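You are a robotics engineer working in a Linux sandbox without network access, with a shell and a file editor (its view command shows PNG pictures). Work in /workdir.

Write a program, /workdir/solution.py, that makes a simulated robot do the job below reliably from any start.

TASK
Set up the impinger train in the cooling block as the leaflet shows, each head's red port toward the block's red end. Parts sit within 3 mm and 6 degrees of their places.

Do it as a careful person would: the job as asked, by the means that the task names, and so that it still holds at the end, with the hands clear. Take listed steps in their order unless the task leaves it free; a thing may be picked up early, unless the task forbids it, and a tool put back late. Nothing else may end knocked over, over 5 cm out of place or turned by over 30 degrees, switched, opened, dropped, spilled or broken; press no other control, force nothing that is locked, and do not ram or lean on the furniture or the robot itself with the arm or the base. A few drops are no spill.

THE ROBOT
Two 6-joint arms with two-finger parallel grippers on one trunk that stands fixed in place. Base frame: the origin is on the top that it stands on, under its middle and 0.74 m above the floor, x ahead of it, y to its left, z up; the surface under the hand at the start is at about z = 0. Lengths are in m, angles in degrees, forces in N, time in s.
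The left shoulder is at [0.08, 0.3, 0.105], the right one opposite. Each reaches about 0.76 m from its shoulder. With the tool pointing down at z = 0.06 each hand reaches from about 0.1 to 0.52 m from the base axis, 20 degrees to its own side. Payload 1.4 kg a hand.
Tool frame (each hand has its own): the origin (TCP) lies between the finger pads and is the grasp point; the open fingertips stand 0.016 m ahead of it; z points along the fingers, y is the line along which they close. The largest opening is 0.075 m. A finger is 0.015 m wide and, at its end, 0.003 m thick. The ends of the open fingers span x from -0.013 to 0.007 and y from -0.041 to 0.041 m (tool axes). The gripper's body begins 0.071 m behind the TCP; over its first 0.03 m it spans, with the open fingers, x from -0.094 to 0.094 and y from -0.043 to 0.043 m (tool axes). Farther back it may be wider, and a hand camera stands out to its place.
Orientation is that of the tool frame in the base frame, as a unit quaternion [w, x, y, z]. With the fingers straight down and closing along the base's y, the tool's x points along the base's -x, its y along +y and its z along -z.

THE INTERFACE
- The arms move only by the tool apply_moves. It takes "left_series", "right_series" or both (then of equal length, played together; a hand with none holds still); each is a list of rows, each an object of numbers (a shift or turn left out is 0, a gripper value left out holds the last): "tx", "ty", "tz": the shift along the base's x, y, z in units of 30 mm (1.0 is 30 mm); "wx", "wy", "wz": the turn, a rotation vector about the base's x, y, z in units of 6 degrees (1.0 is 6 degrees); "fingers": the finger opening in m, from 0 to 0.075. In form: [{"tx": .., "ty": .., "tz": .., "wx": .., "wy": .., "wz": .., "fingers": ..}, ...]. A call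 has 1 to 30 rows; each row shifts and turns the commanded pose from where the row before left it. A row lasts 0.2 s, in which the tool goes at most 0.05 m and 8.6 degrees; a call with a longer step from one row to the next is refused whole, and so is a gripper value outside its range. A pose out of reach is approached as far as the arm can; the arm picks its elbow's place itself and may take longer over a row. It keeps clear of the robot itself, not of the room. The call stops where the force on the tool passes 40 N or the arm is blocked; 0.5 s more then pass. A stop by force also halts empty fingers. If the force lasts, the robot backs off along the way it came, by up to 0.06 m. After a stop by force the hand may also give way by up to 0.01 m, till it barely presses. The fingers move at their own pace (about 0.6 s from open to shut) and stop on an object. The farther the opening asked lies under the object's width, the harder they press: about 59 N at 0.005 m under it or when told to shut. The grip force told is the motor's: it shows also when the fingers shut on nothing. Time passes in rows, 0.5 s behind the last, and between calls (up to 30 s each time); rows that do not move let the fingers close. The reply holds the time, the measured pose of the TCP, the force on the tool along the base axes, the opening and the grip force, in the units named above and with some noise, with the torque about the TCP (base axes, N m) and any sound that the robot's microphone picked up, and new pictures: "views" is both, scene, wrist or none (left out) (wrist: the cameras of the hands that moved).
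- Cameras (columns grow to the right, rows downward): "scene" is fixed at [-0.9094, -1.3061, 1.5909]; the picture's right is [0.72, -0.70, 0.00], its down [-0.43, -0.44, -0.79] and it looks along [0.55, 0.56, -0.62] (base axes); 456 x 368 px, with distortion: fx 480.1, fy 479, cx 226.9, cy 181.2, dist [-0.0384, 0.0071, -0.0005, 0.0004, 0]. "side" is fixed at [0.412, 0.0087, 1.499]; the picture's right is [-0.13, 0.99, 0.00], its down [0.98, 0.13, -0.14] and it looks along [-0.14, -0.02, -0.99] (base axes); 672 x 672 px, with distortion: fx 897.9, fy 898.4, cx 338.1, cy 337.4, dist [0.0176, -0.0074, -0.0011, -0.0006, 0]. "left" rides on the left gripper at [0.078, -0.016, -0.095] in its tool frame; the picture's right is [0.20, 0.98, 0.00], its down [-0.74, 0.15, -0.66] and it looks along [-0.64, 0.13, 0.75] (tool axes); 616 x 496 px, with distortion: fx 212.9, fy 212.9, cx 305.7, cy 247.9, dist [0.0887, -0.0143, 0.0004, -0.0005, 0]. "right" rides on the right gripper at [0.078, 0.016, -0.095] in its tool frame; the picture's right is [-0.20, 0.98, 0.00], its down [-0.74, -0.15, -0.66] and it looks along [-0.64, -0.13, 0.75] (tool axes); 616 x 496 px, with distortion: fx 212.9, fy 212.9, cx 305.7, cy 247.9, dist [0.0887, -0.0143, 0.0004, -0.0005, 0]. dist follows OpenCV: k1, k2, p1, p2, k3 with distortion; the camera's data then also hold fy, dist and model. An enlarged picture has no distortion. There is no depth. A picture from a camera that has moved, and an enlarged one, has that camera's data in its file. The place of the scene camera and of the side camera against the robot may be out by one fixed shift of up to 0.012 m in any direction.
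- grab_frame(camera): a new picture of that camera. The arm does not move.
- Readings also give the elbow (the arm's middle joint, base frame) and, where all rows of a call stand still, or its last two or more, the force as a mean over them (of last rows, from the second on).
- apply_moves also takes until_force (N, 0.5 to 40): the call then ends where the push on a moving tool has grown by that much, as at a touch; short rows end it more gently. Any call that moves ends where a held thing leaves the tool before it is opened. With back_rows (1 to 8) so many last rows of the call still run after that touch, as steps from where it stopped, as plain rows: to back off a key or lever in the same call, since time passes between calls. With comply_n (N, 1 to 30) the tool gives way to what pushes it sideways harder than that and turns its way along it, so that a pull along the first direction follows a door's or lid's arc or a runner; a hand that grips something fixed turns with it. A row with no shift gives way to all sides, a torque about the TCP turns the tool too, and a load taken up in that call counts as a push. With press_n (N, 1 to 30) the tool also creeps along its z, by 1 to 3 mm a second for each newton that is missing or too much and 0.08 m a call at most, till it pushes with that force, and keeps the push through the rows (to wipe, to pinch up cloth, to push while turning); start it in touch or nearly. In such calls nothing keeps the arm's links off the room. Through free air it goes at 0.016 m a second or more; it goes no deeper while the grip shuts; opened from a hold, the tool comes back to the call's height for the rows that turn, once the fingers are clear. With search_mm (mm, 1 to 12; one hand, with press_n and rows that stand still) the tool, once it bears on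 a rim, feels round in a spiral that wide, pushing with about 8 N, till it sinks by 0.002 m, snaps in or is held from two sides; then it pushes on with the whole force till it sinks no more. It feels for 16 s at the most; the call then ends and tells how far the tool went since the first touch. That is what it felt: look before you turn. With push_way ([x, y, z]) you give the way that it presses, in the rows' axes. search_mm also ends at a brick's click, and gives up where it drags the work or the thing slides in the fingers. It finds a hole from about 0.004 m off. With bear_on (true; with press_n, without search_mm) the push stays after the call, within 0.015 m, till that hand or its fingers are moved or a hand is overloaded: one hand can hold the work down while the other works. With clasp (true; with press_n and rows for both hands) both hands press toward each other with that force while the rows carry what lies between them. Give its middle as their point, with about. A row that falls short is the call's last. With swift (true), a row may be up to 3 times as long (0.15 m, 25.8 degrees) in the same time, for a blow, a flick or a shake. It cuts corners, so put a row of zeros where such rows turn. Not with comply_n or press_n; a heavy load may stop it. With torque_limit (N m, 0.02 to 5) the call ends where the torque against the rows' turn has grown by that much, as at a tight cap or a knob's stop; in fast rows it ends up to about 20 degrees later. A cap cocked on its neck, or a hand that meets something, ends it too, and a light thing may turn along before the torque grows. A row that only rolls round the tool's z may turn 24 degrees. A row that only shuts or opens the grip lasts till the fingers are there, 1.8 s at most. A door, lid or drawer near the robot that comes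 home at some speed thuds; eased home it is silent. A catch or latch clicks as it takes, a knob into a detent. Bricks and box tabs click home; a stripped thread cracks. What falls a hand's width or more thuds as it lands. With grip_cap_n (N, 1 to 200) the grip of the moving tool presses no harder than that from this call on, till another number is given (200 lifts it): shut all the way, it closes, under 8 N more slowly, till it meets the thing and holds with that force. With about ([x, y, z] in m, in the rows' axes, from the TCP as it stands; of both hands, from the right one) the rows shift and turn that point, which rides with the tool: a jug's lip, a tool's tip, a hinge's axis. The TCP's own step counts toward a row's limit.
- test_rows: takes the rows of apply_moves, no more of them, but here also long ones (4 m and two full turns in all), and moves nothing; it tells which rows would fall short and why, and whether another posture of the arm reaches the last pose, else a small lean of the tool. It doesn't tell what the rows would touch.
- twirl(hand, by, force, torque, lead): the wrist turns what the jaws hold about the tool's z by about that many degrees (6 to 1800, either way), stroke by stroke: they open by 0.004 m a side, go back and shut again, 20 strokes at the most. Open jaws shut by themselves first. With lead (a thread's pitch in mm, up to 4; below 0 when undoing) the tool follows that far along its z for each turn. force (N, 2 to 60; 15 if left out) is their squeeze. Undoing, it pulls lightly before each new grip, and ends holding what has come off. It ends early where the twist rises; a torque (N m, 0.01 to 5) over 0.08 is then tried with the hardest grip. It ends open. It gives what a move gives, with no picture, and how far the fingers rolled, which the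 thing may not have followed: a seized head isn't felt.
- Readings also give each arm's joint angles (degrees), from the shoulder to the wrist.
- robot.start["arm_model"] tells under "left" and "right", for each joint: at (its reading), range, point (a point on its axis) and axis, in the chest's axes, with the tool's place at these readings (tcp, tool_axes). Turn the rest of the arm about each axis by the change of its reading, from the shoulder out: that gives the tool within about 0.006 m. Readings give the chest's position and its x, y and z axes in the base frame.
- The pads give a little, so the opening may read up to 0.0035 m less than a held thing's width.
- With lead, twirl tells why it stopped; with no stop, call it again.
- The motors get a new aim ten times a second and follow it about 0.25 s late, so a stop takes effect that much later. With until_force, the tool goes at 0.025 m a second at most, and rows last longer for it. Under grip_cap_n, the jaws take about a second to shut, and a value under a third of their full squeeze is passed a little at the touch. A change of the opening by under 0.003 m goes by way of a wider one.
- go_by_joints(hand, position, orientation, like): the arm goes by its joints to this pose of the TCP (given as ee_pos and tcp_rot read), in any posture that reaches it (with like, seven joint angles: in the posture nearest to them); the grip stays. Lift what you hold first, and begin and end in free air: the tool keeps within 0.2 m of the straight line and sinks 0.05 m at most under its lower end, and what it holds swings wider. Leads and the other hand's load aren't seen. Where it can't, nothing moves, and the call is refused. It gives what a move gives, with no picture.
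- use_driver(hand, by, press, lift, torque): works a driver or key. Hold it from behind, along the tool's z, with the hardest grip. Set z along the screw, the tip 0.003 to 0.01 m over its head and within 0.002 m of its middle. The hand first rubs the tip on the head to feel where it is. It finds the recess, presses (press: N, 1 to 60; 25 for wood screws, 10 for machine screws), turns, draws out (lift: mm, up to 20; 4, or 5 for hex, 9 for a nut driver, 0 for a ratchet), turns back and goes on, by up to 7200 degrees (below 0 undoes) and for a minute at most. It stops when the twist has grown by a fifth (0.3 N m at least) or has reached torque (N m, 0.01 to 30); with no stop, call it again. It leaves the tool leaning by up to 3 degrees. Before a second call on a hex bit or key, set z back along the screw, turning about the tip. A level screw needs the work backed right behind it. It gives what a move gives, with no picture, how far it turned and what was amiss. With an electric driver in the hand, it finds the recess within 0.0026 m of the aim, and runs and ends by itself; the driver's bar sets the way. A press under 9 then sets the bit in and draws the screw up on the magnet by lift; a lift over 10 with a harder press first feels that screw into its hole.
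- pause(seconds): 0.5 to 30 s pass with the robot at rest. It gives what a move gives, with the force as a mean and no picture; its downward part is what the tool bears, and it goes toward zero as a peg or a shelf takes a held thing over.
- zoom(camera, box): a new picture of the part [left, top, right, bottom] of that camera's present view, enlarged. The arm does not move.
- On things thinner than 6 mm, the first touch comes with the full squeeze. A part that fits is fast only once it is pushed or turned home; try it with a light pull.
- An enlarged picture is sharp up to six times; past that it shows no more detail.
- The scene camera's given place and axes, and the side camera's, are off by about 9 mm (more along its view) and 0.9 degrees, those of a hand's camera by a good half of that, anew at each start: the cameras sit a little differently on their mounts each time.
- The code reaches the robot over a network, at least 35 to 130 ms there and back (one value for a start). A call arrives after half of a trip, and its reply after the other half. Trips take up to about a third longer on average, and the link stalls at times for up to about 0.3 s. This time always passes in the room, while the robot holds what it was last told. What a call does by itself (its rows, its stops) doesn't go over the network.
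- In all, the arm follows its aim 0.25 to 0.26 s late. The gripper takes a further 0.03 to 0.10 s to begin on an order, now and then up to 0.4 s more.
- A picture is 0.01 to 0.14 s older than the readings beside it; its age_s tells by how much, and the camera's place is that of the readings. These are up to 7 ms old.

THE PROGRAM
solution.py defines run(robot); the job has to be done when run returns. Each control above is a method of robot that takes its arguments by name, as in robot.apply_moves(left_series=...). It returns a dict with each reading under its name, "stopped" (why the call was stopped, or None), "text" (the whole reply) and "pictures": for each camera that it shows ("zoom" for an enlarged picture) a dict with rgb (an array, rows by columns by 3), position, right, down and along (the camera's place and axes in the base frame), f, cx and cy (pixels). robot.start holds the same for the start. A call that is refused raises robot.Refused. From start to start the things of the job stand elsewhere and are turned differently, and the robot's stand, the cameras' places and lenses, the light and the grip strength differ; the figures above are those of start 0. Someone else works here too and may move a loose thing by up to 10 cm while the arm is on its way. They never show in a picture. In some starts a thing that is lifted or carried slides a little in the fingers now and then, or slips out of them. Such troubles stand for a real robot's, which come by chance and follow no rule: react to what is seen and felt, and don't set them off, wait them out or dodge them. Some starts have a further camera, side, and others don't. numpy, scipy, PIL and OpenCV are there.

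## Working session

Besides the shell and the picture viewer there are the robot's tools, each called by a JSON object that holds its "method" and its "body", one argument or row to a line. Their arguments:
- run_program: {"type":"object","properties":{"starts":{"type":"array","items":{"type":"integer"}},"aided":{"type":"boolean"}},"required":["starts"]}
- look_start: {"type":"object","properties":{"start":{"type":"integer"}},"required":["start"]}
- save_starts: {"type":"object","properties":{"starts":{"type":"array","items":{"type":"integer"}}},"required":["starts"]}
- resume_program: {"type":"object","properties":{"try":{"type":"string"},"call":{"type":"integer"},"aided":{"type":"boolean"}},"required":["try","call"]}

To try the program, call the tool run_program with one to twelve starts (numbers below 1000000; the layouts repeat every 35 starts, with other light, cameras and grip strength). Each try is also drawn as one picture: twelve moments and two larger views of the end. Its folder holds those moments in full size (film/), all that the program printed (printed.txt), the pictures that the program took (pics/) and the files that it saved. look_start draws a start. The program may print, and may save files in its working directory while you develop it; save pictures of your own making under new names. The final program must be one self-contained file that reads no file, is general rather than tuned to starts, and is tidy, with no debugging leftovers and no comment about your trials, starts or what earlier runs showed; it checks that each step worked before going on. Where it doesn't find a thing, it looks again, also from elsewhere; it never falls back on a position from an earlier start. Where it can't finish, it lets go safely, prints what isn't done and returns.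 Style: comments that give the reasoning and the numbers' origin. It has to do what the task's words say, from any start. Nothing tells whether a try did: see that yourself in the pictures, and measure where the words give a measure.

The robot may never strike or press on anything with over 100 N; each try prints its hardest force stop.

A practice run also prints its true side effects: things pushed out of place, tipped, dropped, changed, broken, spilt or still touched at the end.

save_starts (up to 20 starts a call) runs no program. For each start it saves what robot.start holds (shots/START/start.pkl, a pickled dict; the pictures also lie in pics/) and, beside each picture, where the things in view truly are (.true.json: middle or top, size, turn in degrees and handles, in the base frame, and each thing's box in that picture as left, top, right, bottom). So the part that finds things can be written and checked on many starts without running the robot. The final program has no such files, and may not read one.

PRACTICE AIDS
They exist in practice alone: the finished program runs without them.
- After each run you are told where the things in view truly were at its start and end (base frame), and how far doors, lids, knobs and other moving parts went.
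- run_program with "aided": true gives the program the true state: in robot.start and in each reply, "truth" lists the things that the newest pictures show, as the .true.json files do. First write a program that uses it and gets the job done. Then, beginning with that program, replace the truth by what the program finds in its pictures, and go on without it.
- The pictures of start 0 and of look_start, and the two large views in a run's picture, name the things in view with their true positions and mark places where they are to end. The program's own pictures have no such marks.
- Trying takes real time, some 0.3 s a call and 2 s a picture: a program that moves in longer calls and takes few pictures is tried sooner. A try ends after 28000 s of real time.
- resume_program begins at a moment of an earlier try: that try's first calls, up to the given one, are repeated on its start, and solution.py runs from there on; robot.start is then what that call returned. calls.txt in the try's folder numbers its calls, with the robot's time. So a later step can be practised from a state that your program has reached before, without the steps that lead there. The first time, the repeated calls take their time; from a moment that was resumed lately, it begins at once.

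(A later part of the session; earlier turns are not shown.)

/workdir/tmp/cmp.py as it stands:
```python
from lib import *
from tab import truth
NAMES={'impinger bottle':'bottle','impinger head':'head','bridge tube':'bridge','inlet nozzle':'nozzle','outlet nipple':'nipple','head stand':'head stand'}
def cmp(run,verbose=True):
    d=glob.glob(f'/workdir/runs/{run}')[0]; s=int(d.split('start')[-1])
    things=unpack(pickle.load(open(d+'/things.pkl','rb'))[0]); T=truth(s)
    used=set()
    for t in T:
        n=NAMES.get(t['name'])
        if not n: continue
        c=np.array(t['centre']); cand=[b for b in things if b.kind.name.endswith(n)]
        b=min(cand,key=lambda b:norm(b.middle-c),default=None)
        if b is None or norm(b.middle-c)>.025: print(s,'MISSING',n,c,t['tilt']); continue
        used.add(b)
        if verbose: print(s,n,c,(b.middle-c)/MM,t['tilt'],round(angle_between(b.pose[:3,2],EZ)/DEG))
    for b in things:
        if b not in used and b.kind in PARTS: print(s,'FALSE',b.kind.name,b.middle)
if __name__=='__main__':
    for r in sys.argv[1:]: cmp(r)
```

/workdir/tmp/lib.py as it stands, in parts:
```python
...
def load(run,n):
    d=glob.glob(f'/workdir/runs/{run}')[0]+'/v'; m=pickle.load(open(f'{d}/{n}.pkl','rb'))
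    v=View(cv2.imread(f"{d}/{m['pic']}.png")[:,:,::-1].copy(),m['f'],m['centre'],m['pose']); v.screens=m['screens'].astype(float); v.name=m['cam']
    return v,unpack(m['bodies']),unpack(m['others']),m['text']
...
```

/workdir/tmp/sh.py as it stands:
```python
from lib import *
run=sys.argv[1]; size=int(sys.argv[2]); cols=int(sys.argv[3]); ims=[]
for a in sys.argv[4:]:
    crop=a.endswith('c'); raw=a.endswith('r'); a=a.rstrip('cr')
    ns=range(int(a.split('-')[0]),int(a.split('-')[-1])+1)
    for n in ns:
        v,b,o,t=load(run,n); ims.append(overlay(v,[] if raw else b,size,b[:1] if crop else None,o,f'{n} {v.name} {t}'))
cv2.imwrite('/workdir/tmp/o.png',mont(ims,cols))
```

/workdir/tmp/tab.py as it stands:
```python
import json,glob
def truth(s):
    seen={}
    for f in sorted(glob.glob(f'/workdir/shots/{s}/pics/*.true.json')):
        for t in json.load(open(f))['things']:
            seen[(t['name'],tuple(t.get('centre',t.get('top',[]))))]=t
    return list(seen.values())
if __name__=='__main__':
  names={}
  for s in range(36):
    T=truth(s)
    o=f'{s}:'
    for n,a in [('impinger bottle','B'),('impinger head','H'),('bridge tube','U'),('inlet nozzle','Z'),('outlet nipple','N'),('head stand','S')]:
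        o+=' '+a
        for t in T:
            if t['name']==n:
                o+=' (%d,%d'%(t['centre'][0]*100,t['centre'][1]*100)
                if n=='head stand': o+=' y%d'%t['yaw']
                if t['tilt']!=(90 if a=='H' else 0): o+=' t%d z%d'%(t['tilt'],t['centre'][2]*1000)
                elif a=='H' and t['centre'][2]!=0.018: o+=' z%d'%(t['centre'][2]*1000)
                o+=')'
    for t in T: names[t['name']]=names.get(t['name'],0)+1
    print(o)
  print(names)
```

```bash
cd /workdir/tmp; python3 cmp.py 010_start2 010_start9 010_start18 010_start31; for s in 2 9 18 31; do tail -1 ../runs/010_start$s/note.txt; done; grep -v -e adjust -e block ../runs/010_start9/note.txt | cut -c1-110
```

```text
2 bottle [0.12 0.01 0.05] [ 0.21 -1.99 -1.7 ] 0 0
2 bottle [0.24 0.31 0.05] [ 0.85  2.18 -1.21] 0 1
2 bottle [0.46 0.11 0.05] [ 4.65  0.86 -0.43] 0 0
2 bottle [0.37 0.21 0.05] [ 0.68  2.76 -2.83] 0 1
2 head [ 0.37 -0.48  0.02] [ 2.73 -0.76 -1.21] 90 90
2 head [ 0.38 -0.36  0.02] [ 2.58 -1.58  0.12] 90 90
2 head [ 0.32 -0.34  0.01] [ 2.91 -1.87  1.29] 79 79
2 MISSING head [ 0.17 -0.47  0.02] 90
2 bridge [0.13 0.07 0.02] [ 2.   -1.73 -1.88] 0 0
2 bridge [ 0.43 -0.19  0.02] [ 1.29 -1.71  1.08] 0 5
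2 bridge [0.31 0.13 0.02] [ 1.42  0.74 -3.23] 0 2
2 nozzle [ 0.17 -0.07  0.02] [ 1.68  3.44 -0.48] 0 1
2 nipple [ 0.33 -0.1   0.02] [ 2.98  3.28 -2.22] 0 2
2 head stand [ 0.26 -0.41  0.05] [ 3.96  0.47 -1.32] 0 0
2 FALSE head [ 0.37 -0.49  0.02]
9 bottle [ 0.3  -0.11  0.05] [3.49 0.36 1.06] 0 0
9 bottle [ 0.32 -0.25  0.05] [ 0.89 -1.67 -0.5 ] 0 1
9 bottle [0.11 0.04 0.05] [ 4.3   1.23 -1.51] 0 0
9 bottle [0.43 0.06 0.05] [ 1.94 -1.09 -2.45] 0 1
9 head [ 0.31 -0.59  0.02] [-0.6  -0.91  2.14] 90 90
9 head [ 0.38 -0.6   0.02] [-1.64 -3.93  1.96] 90 89
9 head [ 0.52 -0.52  0.02] [-2.19 -7.11  0.16] 90 90
9 head [ 0.16 -0.37  0.02] [-0.07  1.01  1.36] 90 90
9 bridge [ 0.14 -0.12  0.02] [-0.02  3.65  1.66] 0 0
9 bridge [ 0.46 -0.21  0.02] [ 3.76 -0.93 -2.1 ] 0 0
9 bridge [ 0.12 -0.48  0.02] [-1.87 -1.61  2.68] 0 1
9 nozzle [0.31 0.04 0.02] [ 3.   -3.82 -2.98] 0 1
9 nipple [0.21 0.03 0.02] [ 5.6  -0.25 -0.69] 0 0
18 bottle [0.25 0.14 0.05] [-0.34 -0.29  0.52] 0 0
18 bottle [0.16 0.03 0.05] [-0.22  0.32  0.2 ] 0 0
18 bottle [0.4  0.07 0.05] [ 2.51  0.25 -0.88] 0 0
18 bottle [0.31 0.27 0.05] [ 1.47  1.96 -0.9 ] 0 1
18 head [ 0.45 -0.52  0.02] [4.47 0.6  2.21] 90 90
18 MISSING head [ 0.34 -0.19  0.06] 104
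18 head [ 0.21 -0.37  0.02] [ 2.23 -1.16  2.41] 90 91
18 head [ 0.16 -0.46  0.02] [ 3.07 -0.41  0.43] 90 90
18 bridge [ 0.15 -0.34  0.02] [-0.32  0.02 -0.28] 0 1
18 bridge [ 0.49 -0.37  0.02] [4.81 1.53 3.02] 0 1
18 bridge [0.3  0.07 0.02] [ 0.6  -0.34 -0.83] 0 0
18 nozzle [ 0.32 -0.19  0.01] [ 0.93  2.8  -0.35] 83 83
18 nipple [ 0.11 -0.12  0.02] [-1.91 -3.39 -1.15] 0 1
18 head stand [ 0.34 -0.43  0.05] [ 1.34  1.13 -0.16] 0 0
18 FALSE head [ 0.48 -0.13  0.02]
31 bottle [0.23 0.19 0.05] [-0.81 -1.06 -1.3 ] 0 0
31 bottle [0.15 0.21 0.05] [-1.61 -0.43 -0.87] 0 0
31 bottle [0.2  0.29 0.05] [-2.1   2.01 -0.56] 0 1
31 bottle [ 0.4  -0.08  0.05] [ 3.5  -1.06 -0.16] 0 0
31 head [ 0.32 -0.43  0.02] [ 2.49 -3.92  7.75] 90 98
31 MISSING head [ 0.46 -0.41  0.02] 90
31 head [ 0.42 -0.19  0.02] [ 0.72  0.38 -2.5 ] 90 91
31 head [ 0.42 -0.02  0.05] [ 0.58 -0.88 -1.52] 180 180
31 bridge [ 0.09 -0.12  0.02] [ 1.18  0.4  -1.24] 0 0
31 bridge [ 0.26 -0.03  0.01] [1.95 0.8  0.47] 85 85
31 bridge [0.1  0.06 0.02] [-1.98 -1.28 -0.09] 0 1
31 nozzle [0.37 0.04 0.02] [-1.33 -3.49 -3.4 ] 0 1
31 nipple [0.26 0.09 0.02] [-0.11 -3.74 -3.72] 0 1
31 head stand [ 0.32 -0.36  0.05] [ 1.06 -0.96 -0.38] 0 0
31 FALSE head [ 0.42 -0.19  0.02]
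 160  217  28 c114 missing []
 220  294  39 c160 missing []
 143  206  25 c113 missing []
 174  242  29 c133 missing []
   9    9   1 c6 mount left 0.67 [ 2.19  4.07 -6.63  0.35  0.56  0.01]
  16   16   1 c8 mount left 0.98 [ 2.39  4.11 -6.75  0.55  0.58  0.23]
  42   43   3 c22 mount right 0.91 [-10.15   1.44   7.16   0.02   0.66  -0.2 ]
  74   82   5 c44 fixed side [11.43 -1.56 -9.01  0.2   0.06 -0.28]
  74   83   5 c45 fixed scene [ 7.99 -0.65 -3.8  -0.42 -1.12 -0.7 ]
  74   84   5 c46 fixture leaflet side 0.76 #43
  74   84   5 c46 fixture fittings rack side 0.71 #44
  74   84   6 c46 fixture head stand side 0.51 #45
  74   86   6 c47 examine blue bottle side [300.9  -94.06  68.  ] 0.81 #46
  74   88   6 c48 examine blue bottle side [ 305.62 -229.94   68.  ] 0.80 #47
  74   91   7 c49 examine bridge side [ 143.68 -120.03   40.  ] 0.70 #48
  74   92   7 c50 examine bridge side [ 465.21 -210.89   40.  ] 0.72 #49
  74   95   8 c51 examine head side [ 136.61 -371.67   20.  ] 0.64 #50
  74   97   8 c52 examine head side [611.47 -38.76  20.  ] 0.09 #51
  74   99   9 c53 examine head side [ 517.98 -112.35   20.  ] 0.14 #52
  74  102  10 c54 examine head side [ 516.58 -233.71   20.  ] 0.14 #53
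  74  104  10 c55 examine head side [ 515.29 -365.56   20.  ] 0.16 #54
  74  106  11 c56 examine head side [519.06 -47.01  20.  ] 0.14 #55
  74  107  11 c57 examine head side [201.06 -34.19  20.  ] 0.20 #56
  74  109  12 c58 examine head side [ 516.35 -287.18   20.  ] 0.13 #57
  74  112  13 c59 examine head side [ 519.17 -168.13   20.  ] 0.14 #58
  86  116  13 c61   inspect right 0.51 ['#59', '#60']
  88  119  13 c63   inspect right 0.34 ['#61', '#62']
  95  126  14 c65   inspect left 0.79 ['#63', '#64', '#65']
 104  134  15 c68   inspect right 0.71 ['#66', '#67']
 107  137  15 c70   inspect right 0.70 ['#68', '#69']
 110  141  15 c72   inspect right 0.79 ['#70', '#71']
 110  146  17 c74 examine head side [ 349.05 -585.98   20.  ] 0.32 #72
 110  148  18 c75 examine head side [ 343.92 -487.96   20.  ] 0.07 #73
 110  149  18 c76 examine head side [ 291.13 -484.38   20.  ] 0.07 #74
 110  151  18 c77 examine head side [ 293.46 -604.36   20.  ] 0.25 #75
 110  153  19 c78 examine head side [ 315.9 -533.3   20. ] 0.04 #76
 110  155  19 c79 examine head side [ 338.13 -637.9    20.  ] 0.16 #77
 110  156  20 c80 examine head side [ 369.59 -534.67   20.  ] 0.06 #78
 110  158  20 c81 examine head side [ 262.78 -528.88   20.  ] 0.04 #79
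 110  159  20 c82 examine head side [ 288.02 -656.93   20.  ] 0.04 #80
 110  161  20 c83 examine head side [ 599.2  -611.79   20.  ] 0.32 #81
 110  164  21 c85 examine orange bottle side [425.08  65.9   68.  ] 0.66 #82
 110  166  21 c86 examine nozzle side [317.71  29.57  24.  ] 0.76 #83
 110  168  22 c87 examine nipple side [216.61  28.29  20.  ] 0.65 #84
 110  170  22 c88 examine head side [600.38 -25.44  20.  ] 0.15 #85
 110  171  23 c89 examine head side [168.73 -11.34  20.  ] 0.08 #86
 110  173  23 c90 examine head side [548.91 -13.22  20.  ] 0.17 #87
 110  174  23 c91 examine head side [135.89 -54.    20.  ] 0.11 #88
 124  178  24 c93   inspect left 0.38 ['#89', '#90']
 127  181  24 c95   inspect right 0.43 ['#91', '#92', '#93']
 130  184  24 c97   inspect left 0.54 ['#94', '#95']
 137  190  24 c100   inspect left 0.75 ['#96', '#97']
 137  193  25 c102 examine head scene [ 527.32 -367.97   20.  ] 0.22 #98
 137  194  26 c103 examine head scene [ 527.51 -313.2    20.  ] 0.41 #99
 137  196  26 c104 examine head scene [ 527.68 -259.83   20.  ] 0.11 #100
 137  197  27 c105 examine head scene [ 528.76 -205.16   20.  ] 0.49 #101
 137  198  27 c106 examine head scene [ 528.97 -150.33   20.  ] 0.48 #102
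 147  204  28 c108   inspect right 0.15 ['#103', '#104']
 150  208  29 c110   inspect right 0.07 ['#105', '#106', '#107']
 152  211  29 c112   inspect right 0.17 ['#108', '#109']
 161  219  31 c115   inspect left 0.22 ['#110', '#111', '#112']
 161  223  31 c117 examine bridge scene [ 124.86 -473.17   40.  ] 0.34 #113
 161  224  31 c118 examine nipple scene [ 264.88 -522.74   20.  ] 0.03 #114
 161  224  32 c119 examine nipple scene [ 346.6  -520.78   20.  ] 0.00 None
 161  225  32 c120 examine nipple scene [ 289.43 -540.7    20.  ] 0.03 #115
 161  226  32 c121 examine nipple scene [ 417.11 -541.21   20.  ] 0.00 None
 161  226  32 c122 examine nipple scene [ 320.19 -544.46   20.  ] 0.00 None
 161  227  32 c123 examine nipple scene [ 463.91 -552.56   20.  ] 0.00 None
 161  228  32 c124 examine nipple scene [ 359.22 -548.14   20.  ] 0.00 None
 161  228  32 c125 examine nipple scene [ 314.72 -514.77   20.  ] 0.02 #116
 161  230  33 c126 examine head scene [ 386.54 -641.15   20.  ] 0.86 #117
 161  231  33 c127 examine head scene [ 553.17 -540.07   20.  ] 0.83 #118
 161  232  33 c128 examine head scene [ 346.99 -598.14   20.  ] 0.50 #119
 169  236  34 c130   inspect right 0.79 ['#120', '#121']
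 172  240  34 c132   inspect right 0.85 ['#122', '#123']
 178  245  35 c134   inspect right 0.52 ['#124', '#125']
 181  249  35 c136   inspect right 0.36 ['#126', '#127']
 184  252  35 c138   inspect right 0.41 ['#128', '#129', '#130']
 184  254  36 c140 examine yellow bottle scene [121.7   28.08  68.  ] 0.80 #131
 184  255  36 c141 examine bridge scene [397.77 278.05  40.  ] 0.36 #132
 184  257  36 c142 examine nipple scene [216.06  28.19  20.  ] 0.73 #133
 189  260  37 c144   inspect left 0.66 ['#134', '#135']
 191  263  37 c146   inspect left 0.80 ['#136', '#137']
 195  266  37 c148   inspect left 0.14 ['#138', '#139']
 204  280  38 c154 examine bridge left [ 125.19 -480.93   40.  ] 0.74 #140
 217  291  39 c158   inspect right 0.37 ['#141', '#142']
 220  294  39 c160   inspect right 0.66 ['#143', '#144', '#145']
 220  294  39 c160 missing []
```

```bash
cd /workdir/tmp; python3 sh.py 010_start9 320 5 59 60 61 62 89 90 91 52 72 75 101 126 127 141 142 43 45 56 114 124
```

```text
(no output)
```

View /workdir/tmp/o.png

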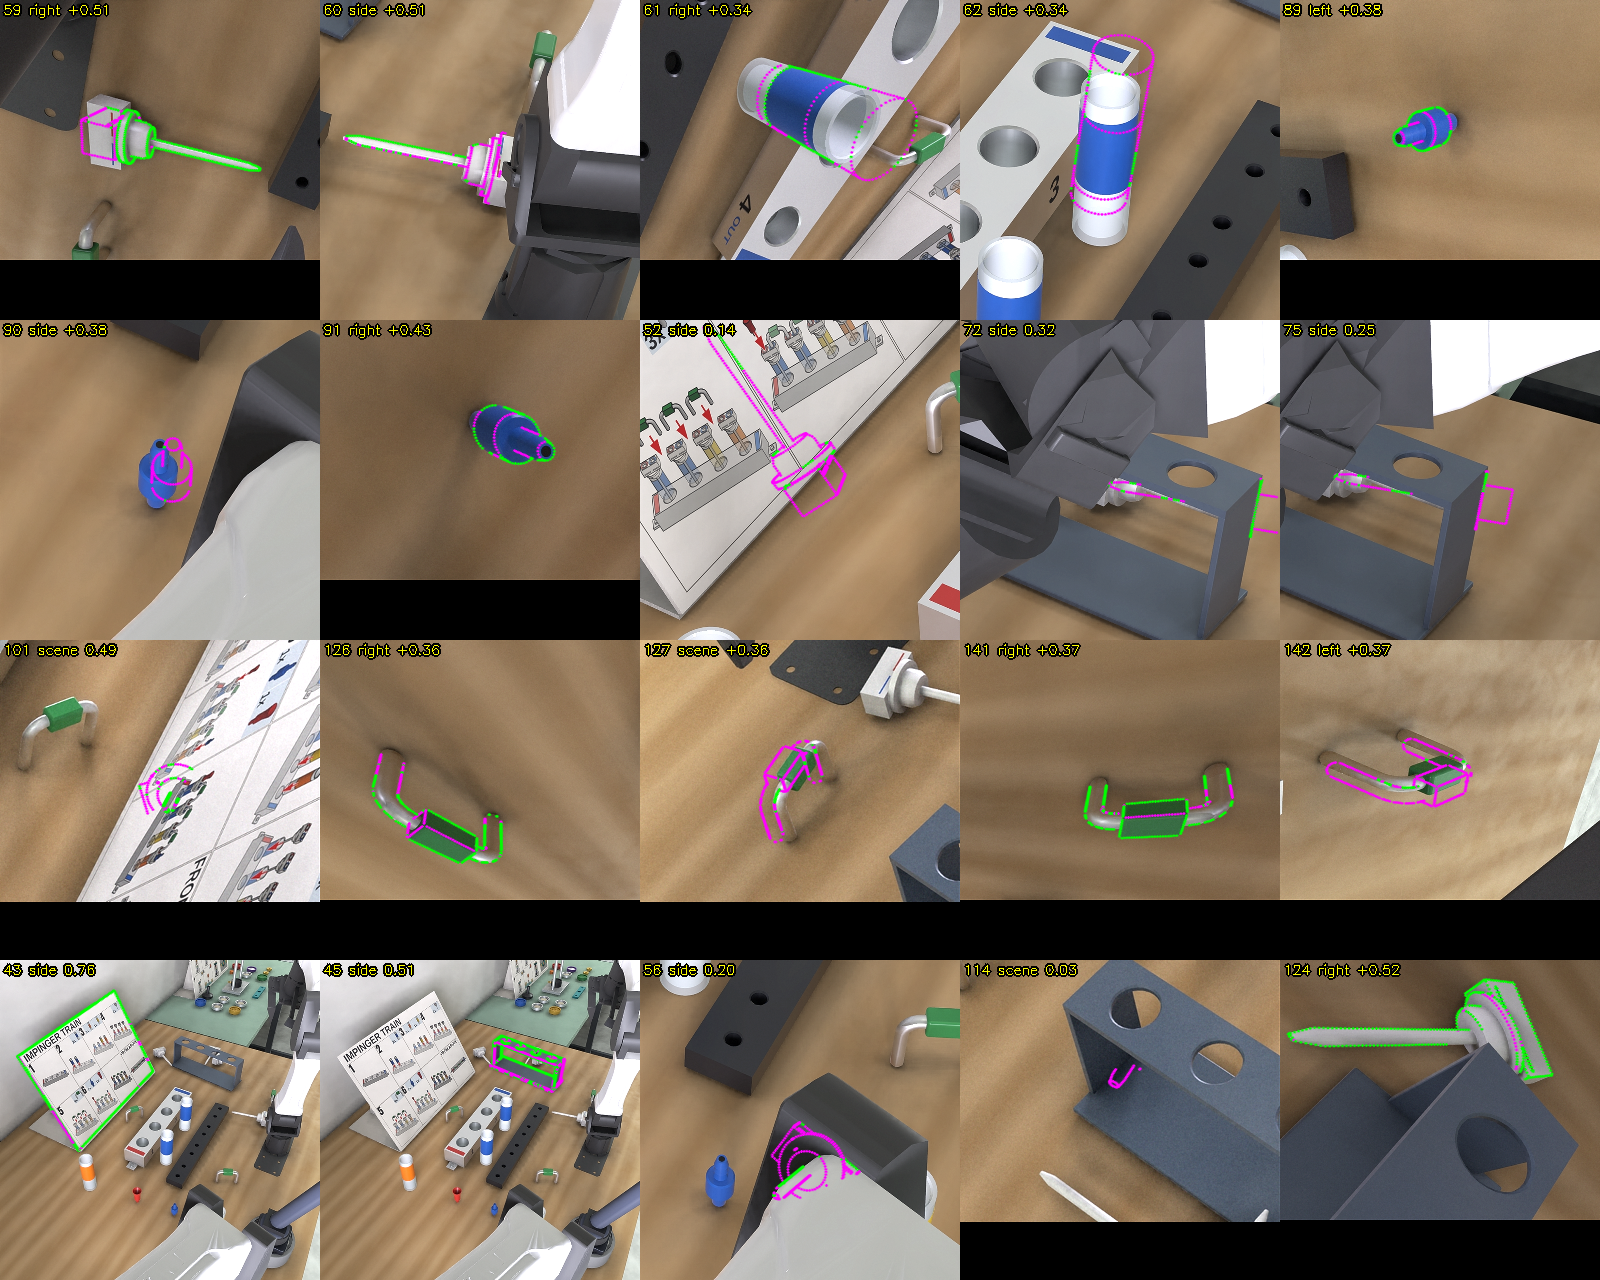

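```bash
cd /workdir; for s in 2 9 18 31; do grep adjust runs/010_start$s/note.txt | tail -1; done; ls runs/006*/ tmp; python3 -c "
import pickle,glob
L=pickle.load(open(glob.glob('runs/006*/log.pkl')[0],'rb')); print(type(L),len(L)); 
def d(x,n=0):
    if isinstance(x,dict): return {k:d(v,n+1) for k,v in x.items()} if n<2 else list(x)
    if isinstance(x,(list,tuple)): return [d(v,n+1) for v in x[:4]]
    return type(x).__name__
print(d(L[3]))"
```

```text
  58   63   4 c34 adjust 12 [0.86 0.76 0.79 0.77 0.54 0.72] [ 378.5 -110.     0. ]
  69   77   5 c42 adjust 12 [0.49 0.5  0.56 0.61 0.56 0.5 ] [ 377.6  -210.06    0.  ]
  54   61   4 c32 adjust 12 [0.35 0.58 0.58 0.9  0.59 0.49] [ 376.65 -159.28    0.  ]
  47   56   4 c32 adjust 12 [0.76 0.95 1.03 0.45 0.62 0.74] [326.74 -61.27   0.  ]
runs/006_start27/:
calls.txt
film
film.png
log.pkl
pics
printed.txt
solution.py

runs/006_start35/:
calls.txt
film
film.png
log.pkl
pics
printed.txt
solution.py

runs/006_start6/:
calls.txt
film
film.png
log.pkl
pics
printed.txt
solution.py

tmp:
a.png
b.png
blk.pkl
cal.pkl
cmp.py
dims.py
ed.py
hand.pkl
lib.py
load.txt
mont.py
o.png
oldlib.py
park.py
parts.pkl
sh.py
side0.png
side12.png
side18.png
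side24.png
side30.png
side6.png
t1.py
t10.py
t11.py
t12.py
t13.py
t14.py
t15.py
t16.py
t17.py
t18.py
t2.py
t3.py
t4.py
t5.py
t6.py
t7.py
t8.py
t9.py
tab.py
<class 'list'> 69
{'tag': 'str', 'cam': 'str', 'pic': {'position': 'ndarray', 'right': 'ndarray', 'down': 'ndarray', 'along': 'ndarray', 'f': 'float', 'cx': 'float', 'cy': 'float', 'age_s': 'float', 'rgb': 'ndarray'}, 'truth': [['name', 'centre', 'size', 'yaw', 'tilt', 'foot_top_z'], ['name', 'centre', 'size', 'yaw', 'tilt', 'foot_top_z'], ['name', 'centre', 'size', 'yaw', 'tilt', 'foot_top_z'], ['name', 'centre', 'size', 'yaw', 'tilt', 'foot_top_z']], 'box': ['int', 'int', 'int', 'int'], 'read': {'left': ['stopped', 'text', 't', 'left_ee_pos', 'left_tcp_rot', 'left_contact_force', 'left_mean force', 'left_wrist_torque', 'left_width', 'left_gripper_force', 'left_joint angles', 'left_elbow', 'right_ee_pos', 'right_tcp_rot', 'right_contact_force', 'right_mean force', 'right_wrist_torque', 'right_width', 'right_gripper_force', 'right_joint angles', 'right_elbow', "left joints allow a turn about the tool's z of", 'chest position', 'chest axes', 'truth']}, 'cmd': {'left': 'ndarray'}}
```

```bash
cd /workdir/tmp; grep -l "blk.pkl" *.py; python3 -c "
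import pickle
L=pickle.load(open('blk.pkl','rb')); print(type(L),len(L)); k=list(L)[0]; print(k, len(L[k]) if isinstance(L,dict) else ''); print(L[k][0] if isinstance(L,dict) else '')" | head -40; f=$(grep -l "blk.pkl" *.py | tail -1); head -c 1800 $f; cat ../exp/e3.py | head -40
```

```text
t1.py
t15.py
t2.py
<class 'tuple'> 2
[(<lib.Body object at 0x7f5a4d2df380>, <lib.View object at 0x7f5a33fbbcb0>, 0.9001741447143391), (<lib.Body object at 0x7f5a4d0c9590>, <lib.View object at 0x7f5a4d0c9d10>, 0.5118480417374139), (<lib.Body object at 0x7f5a333ebc50>, <lib.View object at 0x7f5a333ebd90>, 0.8198723684979704), (<lib.Body object at 0x7f5a4d0fc8a0>, <lib.View object at 0x7f5a32eb5a70>, 0.6845886945681279), (<lib.Body object at 0x7f5a32eb5ba0>, <lib.View object at 0x7f5a32eb5cd0>, 0.3098981738133603), (<lib.Body object at 0x7f5a4d146d50>, <lib.View object at 0x7f5a4d146e70>, 0.5479698953284873), (<lib.Body object at 0x7f5a4d2ea690>, <lib.View object at 0x7f5a33412cf0>, 0.7450405858919101), (<lib.Body object at 0x7f5a33412e00>, <lib.View object at 0x7f5a33412f10>, 0.7821593606305816), (<lib.Body object at 0x7f5a4d242d50>, <lib.View object at 0x7f5a4d2fa450>, 0.7242348613403323), (<lib.Body object at 0x7f5a4d2fa650>, <lib.View object at 0x7f5a33403e50>, 0.7630024228129489), (<lib.Body object at 0x7f5a33443980>, <lib.View object at 0x7f5a33443b60>, 0.7827790653388322), (<lib.Body object at 0x7f5a33443c50>, <lib.View object at 0x7f5a33443e30>, 0.3859902498076665), (<lib.Body object at 0x7f5a32a98830>, <lib.View object at 0x7f5a32a989f0>, 0.3144713668061237), (<lib.Body object at 0x7f5a32a98ad0>, <lib.View object at 0x7f5a32a98c90>, 0.3454651162896137), (<lib.Body object at 0x7f5a32f76dd0>, <lib.View object at 0x7f5a32f76ea0>, 0.49198878766004256), (<lib.Body object at 0x7f5a4d0f1550>,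 <lib.View object at 0x7f5a32f7c710>, 0.270547267255632), (<lib.Body object at 0x7f5a32f7c650>, <lib.View object at 0x7f5a32f7c7d0>, 0.7547410738730295), (<lib.Body object at 0x7f5a32ab41b0>, <lib.View object at 0x7f5a32ab4470>, 0.8450177411500222), (<lib.Body object at 0x7f5a32ab45d0>, <lib.View object at 0x7f5a32ab4890>, 0.2580793284475077), (<lib.Body object at 0x7f5a4d294230>, <lib.View object at 0x7f5a4d16b570>, 0.6621319208759221), (<lib.Body object at 0x7f5a4d3605f0>, <lib.View object at 0x7f5a32a87250>, 0.3947928346200858), (<lib.Body object at 0x7f5a3343d7f0>, <lib.View object at 0x7f5a3343d9a0>, 0.21828844181307192), (<lib.Body object at 0x7f5a32f88ed0>, <lib.View object at 0x7f5a32f89150>, 0.814414332803427), (<lib.Body object at 0x7f5a32f891d0>, <lib.View object at 0x7f5a32f89250>, 0.1598309810600062), (<lib.Body object at 0x7f5a4d1b6660>, <lib.View object at 0x7f5a32f892d0>, 0.8382670569038128), (<lib.Body object at 0x7f5a32ec1b00>, <lib.View object at 0x7f5a32f89350>, 0.7763081960514164), (<lib.Body object at 0x7f5a32abd790>, <lib.View object at 0x7f5a32f893d0>, 0.14862466952215167), (<lib.Body object at 0x7f5a32abdf10>, <lib.View object at 0x7f5a32f89450>, 0.21147928580318728), (<lib.Body object at 0x7f5a32abe690>, <lib.View object at 0x7f5a32f894d0>, 0.8157596450268476), (<lib.Body object at 0x7f5a32abee10>, <lib.View object at 0x7f5a32f89550>, 0.8458041105806947), (<lib.Body object at 0x7f5a32abf590>, <lib.View object at 0x7f5a32f895d0>, 0.8598087357868889), (<lib.Body object at 0x7f5a32abfd10>, <lib.View object at 0x7f5a32f89650>, 0.2500314174052786), (<lib.Body object at 0x7f5a32acc4d0>, <lib.View object at 0x7f5a32f896d0>, 0.18538800194703647), (<lib.Body object at 0x7f5a32accc50>, <lib.View object at 0x7f5a32f89750>, 0.6571451050677978), (<lib.Body object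 at 0x7f5a32acd3d0>, <lib.View object at 0x7f5a32f897d0>, 0.3022315664436367), (<lib.Body object at 0x7f5a32acdb50>, <lib.View object at 0x7f5a32f89850>, 0.12784076516934495), (<lib.Body object at 0x7f5a32ace2d0>, <lib.View object at 0x7f5a32f898d0>, 0.6561612417813919), (<lib.Body object at 0x7f5a32acea50>, <lib.View object at 0x7f5a32f89950>, 0.8534575096867291), (<lib.Body object at 0x7f5a32acf1d0>, <lib.View object at 0x7f5a32f899d0>, 0.8304967087127489), (<lib.Body object at 0x7f5a32acf950>, <lib.View object at 0x7f5a32f89a50>, 0.7741838055572975), (<lib.Body object at 0x7f5a32ae4110>, <lib.View object at 0x7f5a32f89ad0>, 0.7420556830956991), (<lib.Body object at 0x7f5a32ae4890>, <lib.View object at 0x7f5a32f89b50>, 0.8645885224074932), (<lib.Body object at 0x7f5a32ae5010>, <lib.View object at 0x7f5a32f89c50>, 0.8598406076195767), (<lib.Body object at 0x7f5a32ae5790>, <lib.View object at 0x7f5a32f89cd0>, 0.7653250407596135), (<lib.Body object at 0x7f5a32ae5f10>, <lib.View object at 0x7f5a32f89d50>, 0.7052329933950516), (<lib.Body object at 0x7f5a32ae6690>, <lib.View object at 0x7f5a32f89dd0>, 0.813206203641559), (<lib.Body object at 0x7f5a32ae6e10>, <lib.View object at 0x7f5a32f89e50>, 0.7498120008956516), (<lib.Body object at 0x7f5a32ae7590>, <lib.View object at 0x7f5a32f89ed0>, 0.7855297213753221), (<lib.Body object at 0x7f5a32ae7d10>, <lib.View object at 0x7f5a32f89f50>, 0.7750460226431267), (<lib.Body object at 0x7f5a32af44d0>, <lib.View object at 0x7f5a32f89fd0>, 0.7260402766079899), (<lib.Body object at 0x7f5a32af4c50>, <lib.View object at 0x7f5a32f8a050>, 0.6946446211316207), (<lib.Body object at 0x7f5a32af53d0>, <lib.View object at 0x7f5a32f8a0d0>, 0.6896398547319552), (<lib.Body object at 0x7f5a32af5b50>, <lib.View object at 0x7f5a32f8a150>, 0.7239312308296556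), (<lib.Body object at 0x7f5a32af62d0>, <lib.View object at 0x7f5a32f8a1d0>, 0.7438664379977661), (<lib.Body object at 0x7f5a32af6a50>, <lib.View object at 0x7f5a32f8a250>, 0.7796420658508908), (<lib.Body object at 0x7f5a32af71d0>, <lib.View object at 0x7f5a32f8a2d0>, 0.8289074127255596), (<lib.Body object at 0x7f5a32af7950>, <lib.View object at 0x7f5a32f8a350>, 0.7474827179478764), (<lib.Body object at 0x7f5a32b0c110>, <lib.View object at 0x7f5a32f8a3d0>, 0.820037995179106), (<lib.Body object at 0x7f5a32b0c890>, <lib.View object at 0x7f5a32f8a450>, 0.8022713484259579), (<lib.Body object at 0x7f5a32b0d010>, <lib.View object at 0x7f5a32f8a4d0>, 0.832993169496861), (<lib.Body object at 0x7f5a32b0d790>, <lib.View object at 0x7f5a32f8a550>, 0.7373048584183939), (<lib.Body object at 0x7f5a32b0df10>, <lib.View object at 0x7f5a32f8a5d0>, 0.8115055575631777), (<lib.Body object at 0x7f5a32b0e690>, <lib.View object at 0x7f5a32f8a650>, 0.7416382308666367), (<lib.Body object at 0x7f5a32b0ee10>, <lib.View object at 0x7f5a32f8a6d0>, 0.6242793243493768), (<lib.Body object at 0x7f5a32b0f590>, <lib.View object at 0x7f5a32f8a750>, 0.6672604059216668), (<lib.Body object at 0x7f5a32b0fd10>, <lib.View object at 0x7f5a32f8a7d0>, 0.6237816505019732), (<lib.Body object at 0x7f5a32b204d0>, <lib.View object at 0x7f5a32f8a850>, 0.6000471287901817), (<lib.Body object at 0x7f5a32b20c50>, <lib.View object at 0x7f5a32f8a8d0>, 0.7260747887927872), (<lib.Body object at 0x7f5a32b213d0>, <lib.View object at 0x7f5a32f8a950>, 0.7068855991577265), (<lib.Body object at 0x7f5a32b21b50>, <lib.View object at 0x7f5a32f8a9d0>, 0.7601885046451254), (<lib.Body object at 0x7f5a32b222d0>, <lib.View object at 0x7f5a32f8aa50>, 0.679409611834294), (<lib.Body object at 0x7f5a32b22a50>, <lib.View object at 0x7f5a32f8aad0>,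 0.7019722553592255), (<lib.Body object at 0x7f5a32b231d0>, <lib.View object at 0x7f5a32f8ab50>, 0.7997591804156272), (<lib.Body object at 0x7f5a32b23950>, <lib.View object at 0x7f5a32f8abd0>, 0.6138958472559404), (<lib.Body object at 0x7f5a32b34110>, <lib.View object at 0x7f5a32f8ac50>, 0.6721359247425571), (<lib.Body object at 0x7f5a32b34890>, <lib.View object at 0x7f5a32f8acd0>, 0.6157273256493617), (<lib.Body object at 0x7f5a32b35010>, <lib.View object at 0x7f5a32f8ad50>, 0.7856621403692998), (<lib.Body object at 0x7f5a32b35790>, <lib.View object at 0x7f5a32f8add0>, 0.7710317353760283), (<lib.Body object at 0x7f5a32b35f10>, <lib.View object at 0x7f5a32f8ae50>, 0.7072800938293083), (<lib.Body object at 0x7f5a32b36690>, <lib.View object at 0x7f5a32f8aed0>, 0.806096280513542), (<lib.Body object at 0x7f5a32b36e10>, <lib.View object at 0x7f5a32f8afd0>, 0.5588341217815859), (<lib.Body object at 0x7f5a32b37590>, <lib.View object at 0x7f5a32f8b0d0>, 0.67704509712447), (<lib.Body object at 0x7f5a32b37d10>, <lib.View object at 0x7f5a32f8b1d0>, 0.8630338510131762), (<lib.Body object at 0x7f5a32b4c4d0>, <lib.View object at 0x7f5a32f8b350>, 0.8209669596891375), (<lib.Body object at 0x7f5a32b4cc50>, <lib.View object at 0x7f5a32f8b450>, 0.8171939283387241), (<lib.Body object at 0x7f5a32b4d430>, <lib.View object at 0x7f5a32f8b550>, 0.6861947558056078), (<lib.Body object at 0x7f5a32b4dbb0>, <lib.View object at 0x7f5a32f8b650>, 0.726894753818769), (<lib.Body object at 0x7f5a32b4e330>, <lib.View object at 0x7f5a32f8b750>, 0.8113696305593061), (<lib.Body object at 0x7f5a32b4eab0>, <lib.View object at 0x7f5a32f8b850>, 0.22758269678136417), (<lib.Body object at 0x7f5a32b4f230>, <lib.View object at 0x7f5a32f8b950>, 0.8377791758749533), (<lib.Body object at 0x7f5a32b4f9b0>, <lib.View object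 at 0x7f5a32f8ba50>, 0.7838191683562754), (<lib.Body object at 0x7f5a32b64170>, <lib.View object at 0x7f5a32f8bb50>, 0.7026816413461484), (<lib.Body object at 0x7f5a32b648f0>, <lib.View object at 0x7f5a32f8bc50>, 0.7414592551716933), (<lib.Body object at 0x7f5a32b65070>, <lib.View object at 0x7f5a32f8bd50>, 0.8070005295293928), (<lib.Body object at 0x7f5a32b657f0>, <lib.View object at 0x7f5a32f8be50>, 0.8241023986911091), (<lib.Body object at 0x7f5a32b65f70>, <lib.View object at 0x7f5a32f8bf50>, 0.8158352379120071), (<lib.Body object at 0x7f5a32b666f0>, <lib.View object at 0x7f5a309040d0>, 0.7746263610728839), (<lib.Body object at 0x7f5a32b66e70>, <lib.View object at 0x7f5a309041d0>, 0.8766635454482912), (<lib.Body object at 0x7f5a32b675f0>, <lib.View object at 0x7f5a309042d0>, 0.7239077817113279), (<lib.Body object at 0x7f5a32b67d70>, <lib.View object at 0x7f5a309043d0>, 0.6978668225001451), (<lib.Body object at 0x7f5a30910530>, <lib.View object at 0x7f5a309044d0>, 0.7269644961823679), (<lib.Body object at 0x7f5a30910cb0>, <lib.View object at 0x7f5a309045d0>, 0.20500962602218153), (<lib.Body object at 0x7f5a30911430>, <lib.View object at 0x7f5a309046d0>, 0.8394013035653879), (<lib.Body object at 0x7f5a30911bb0>, <lib.View object at 0x7f5a309047d0>, 0.7483473364459584), (<lib.Body object at 0x7f5a30912330>, <lib.View object at 0x7f5a309048d0>, 0.7631619530789028), (<lib.Body object at 0x7f5a30912ab0>, <lib.View object at 0x7f5a309049d0>, 0.7621582925550558), (<lib.Body object at 0x7f5a30913230>, <lib.View object at 0x7f5a30904ad0>, 0.752822362923473), (<lib.Body object at 0x7f5a309139b0>, <lib.View object at 0x7f5a30904bd0>, 0.7617040566725132), (<lib.Body object at 0x7f5a30924170>, <lib.View object at 0x7f5a30904cd0>, 0.7584522970403894), (<lib.Body object at 0x7f5a309248f0>,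 <lib.View object at 0x7f5a30904dd0>, 0.6678600486810143), (<lib.Body object at 0x7f5a30925070>, <lib.View object at 0x7f5a30904ed0>, 0.6695940455130974), (<lib.Body object at 0x7f5a309257f0>, <lib.View object at 0x7f5a30904fd0>, 0.7032083875540082), (<lib.Body object at 0x7f5a30925f70>, <lib.View object at 0x7f5a309050d0>, 0.6953898921194772), (<lib.Body object at 0x7f5a309266f0>, <lib.View object at 0x7f5a309051d0>, 0.7702557383128353), (<lib.Body object at 0x7f5a30926e70>, <lib.View object at 0x7f5a309052d0>, 0.7561948479639509), (<lib.Body object at 0x7f5a309275f0>, <lib.View object at 0x7f5a309053d0>, 0.7675452028546703), (<lib.Body object at 0x7f5a30927d70>, <lib.View object at 0x7f5a309054d0>, 0.7419057414845017), (<lib.Body object at 0x7f5a3093c530>, <lib.View object at 0x7f5a309055d0>, 0.704140240068376), (<lib.Body object at 0x7f5a3093ccb0>, <lib.View object at 0x7f5a309056d0>, 0.6822824050928581), (<lib.Body object at 0x7f5a3093d430>, <lib.View object at 0x7f5a309057d0>, 0.7543363740650288), (<lib.Body object at 0x7f5a3093dbb0>, <lib.View object at 0x7f5a309058d0>, 0.7114147944453041), (<lib.Body object at 0x7f5a3093e330>, <lib.View object at 0x7f5a309059d0>, 0.7891452960600138), (<lib.Body object at 0x7f5a3093eab0>, <lib.View object at 0x7f5a30905ad0>, 0.8181415681431544)] 

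from dims import *
from scipy.optimize import least_squares
items,meta=pickle.load(open('blk.pkl','rb'))
d=pickle.load(open('../shots/0/start.pkl','rb'))
def grav(ch,q):
    L=ch.links(q); ax=ch.axes(L); p=L[:,:3,3]
    ms=[(1,(p[1]+p[2])/2,1.4),(2,(p[2]+p[3])/2,1.0),(3,(p[3]+p[4])/2,.45),(4,p[4]+L[6,:3,2]*.01,.4),(5,p[4]+L[6,:3,2]*.08,.7)]
    t=np.zeros(6)
    for j,c,m in ms: t[:j+1]+=np.sum(ax[:j+1]*np.cross(c-p[:j+1],[0,0,-9.81*m]),1)
    return t
for s in (6,27,35):
  for side in ('side','left','right'):
    I=[i for i,m in enumerate(meta) if m[0]==s and m[2]==side and items[i][2]>.55]
    if side=='side':
        for i in I: g=gap(meta[i][3],items[i][1].pose); print(s,'side',g[:3]*1000,g[3:]/DEG)
        continue
    ch=Chain(side,d); Q=[ch.solve(meta[i][3]@inverse(CAM[side]))[0] for i in I]; G=np.array([grav(ch,q) for q in Q])
    prev=[ch.solve(meta[i-1][3]@inverse(CAM[side]))[0] for i in I]; Dn=np.sign(np.array(Q)-prev)
    def res(x,use,pr=False):
        o=[]
        for i,q,g,dn in zip(I,Q,G,Dn):
            dq=x[:6]+use[0]*x[15:21]*g+use[1]*x[21:27]*np.tanh(g/.05)+use[2]*x[27:33]*dn
            C=ch.tool(q+dq)@nudged(CAM[side],x[6:12]); B=nudged(items[i][0].pose,np.r_[x[12:14],0,0,0,x[14]])
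            Cm=B@inverse(items[i][0].pose)@items[i][1].pose
            e=gap(C@inverse(CAM[side]),Cm@inverse(CAM[side])); o.append(np.r_[e[:3]*1000,e[3:]/DEG*4])
        o=np.array(o)
        if pr: return o/[1,1,1,4,4,4]
        return np.r_[o.ravel(),x/np.r_[[3*DEG]*6,[.004]*3,[.5*DEG]*3,[.0001]*2,.01*DEG,[2*DEG]*18]]
    for use in ((0,0,0),(1,0,0),(1,1,0),(1,1,1)):
        x=least_squares(res,np.zeros(33),args=(use,),loss='soft_l1',x_scale=.01).x
        print(s,side,len(I),use,'rms',np.sqrt((res(x,use,True)**2).mean(0)))
    print('   off',x[:6]/DEG,'cam',x[6:9]*1def run(robot):
    watchdog(400,dump)
    tr={tuple(t['centre']):t for t in robot.start['truth'][:13]}
    b0=[t for t in tr.values() if t['name']=='impinger bottle'][0]['centre']
    yb={420:.09}.get(int(round(b0[0]*1000)),-.0 if b0[1]>.3 else -.17)
    arms=[A(robot,'left'),A(robot,'right')]
    for a in arms:
        a.line(pose(axis_rot(1,-.15)@a.cmd[:3,:3],a.cmd[:3,3]+[-.04,0,.05]),3); a.goq(park(a.ch))
    cnt={}
    for a in arms:
        for n,q in enumerate(calib_poses(a.ch,a.side,yb,park(a.ch),12)):
            a.goq(q); C=a.T()@CAM[a.side]; k=0
            for key,t in sorted(tr.items(),key=lambda kt:cnt.get(kt[1]['name'],0)):
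                c=apply(inverse(C),t['centre']); uv=c[:2]/c[2]
                if c[2]>.06 and norm(c)<.3 and abs(uv[0])<1.1 and -.9<uv[1]<-.15 and k<3:
                    k+=1; cnt[t['name']]=cnt.get(t['name'],0)+1
                    zoomat(robot,a.side,C,cube(t['centre'],max(t['size'])*.3),t['name'],[a],pad=22); LOG[-1]['thing']=t
            if n%4==0: zoombox(robot,a.side,[0,0,616,496],'full',[a])
        a.goq(park(a.ch))
    dump(); print(cnt)
```

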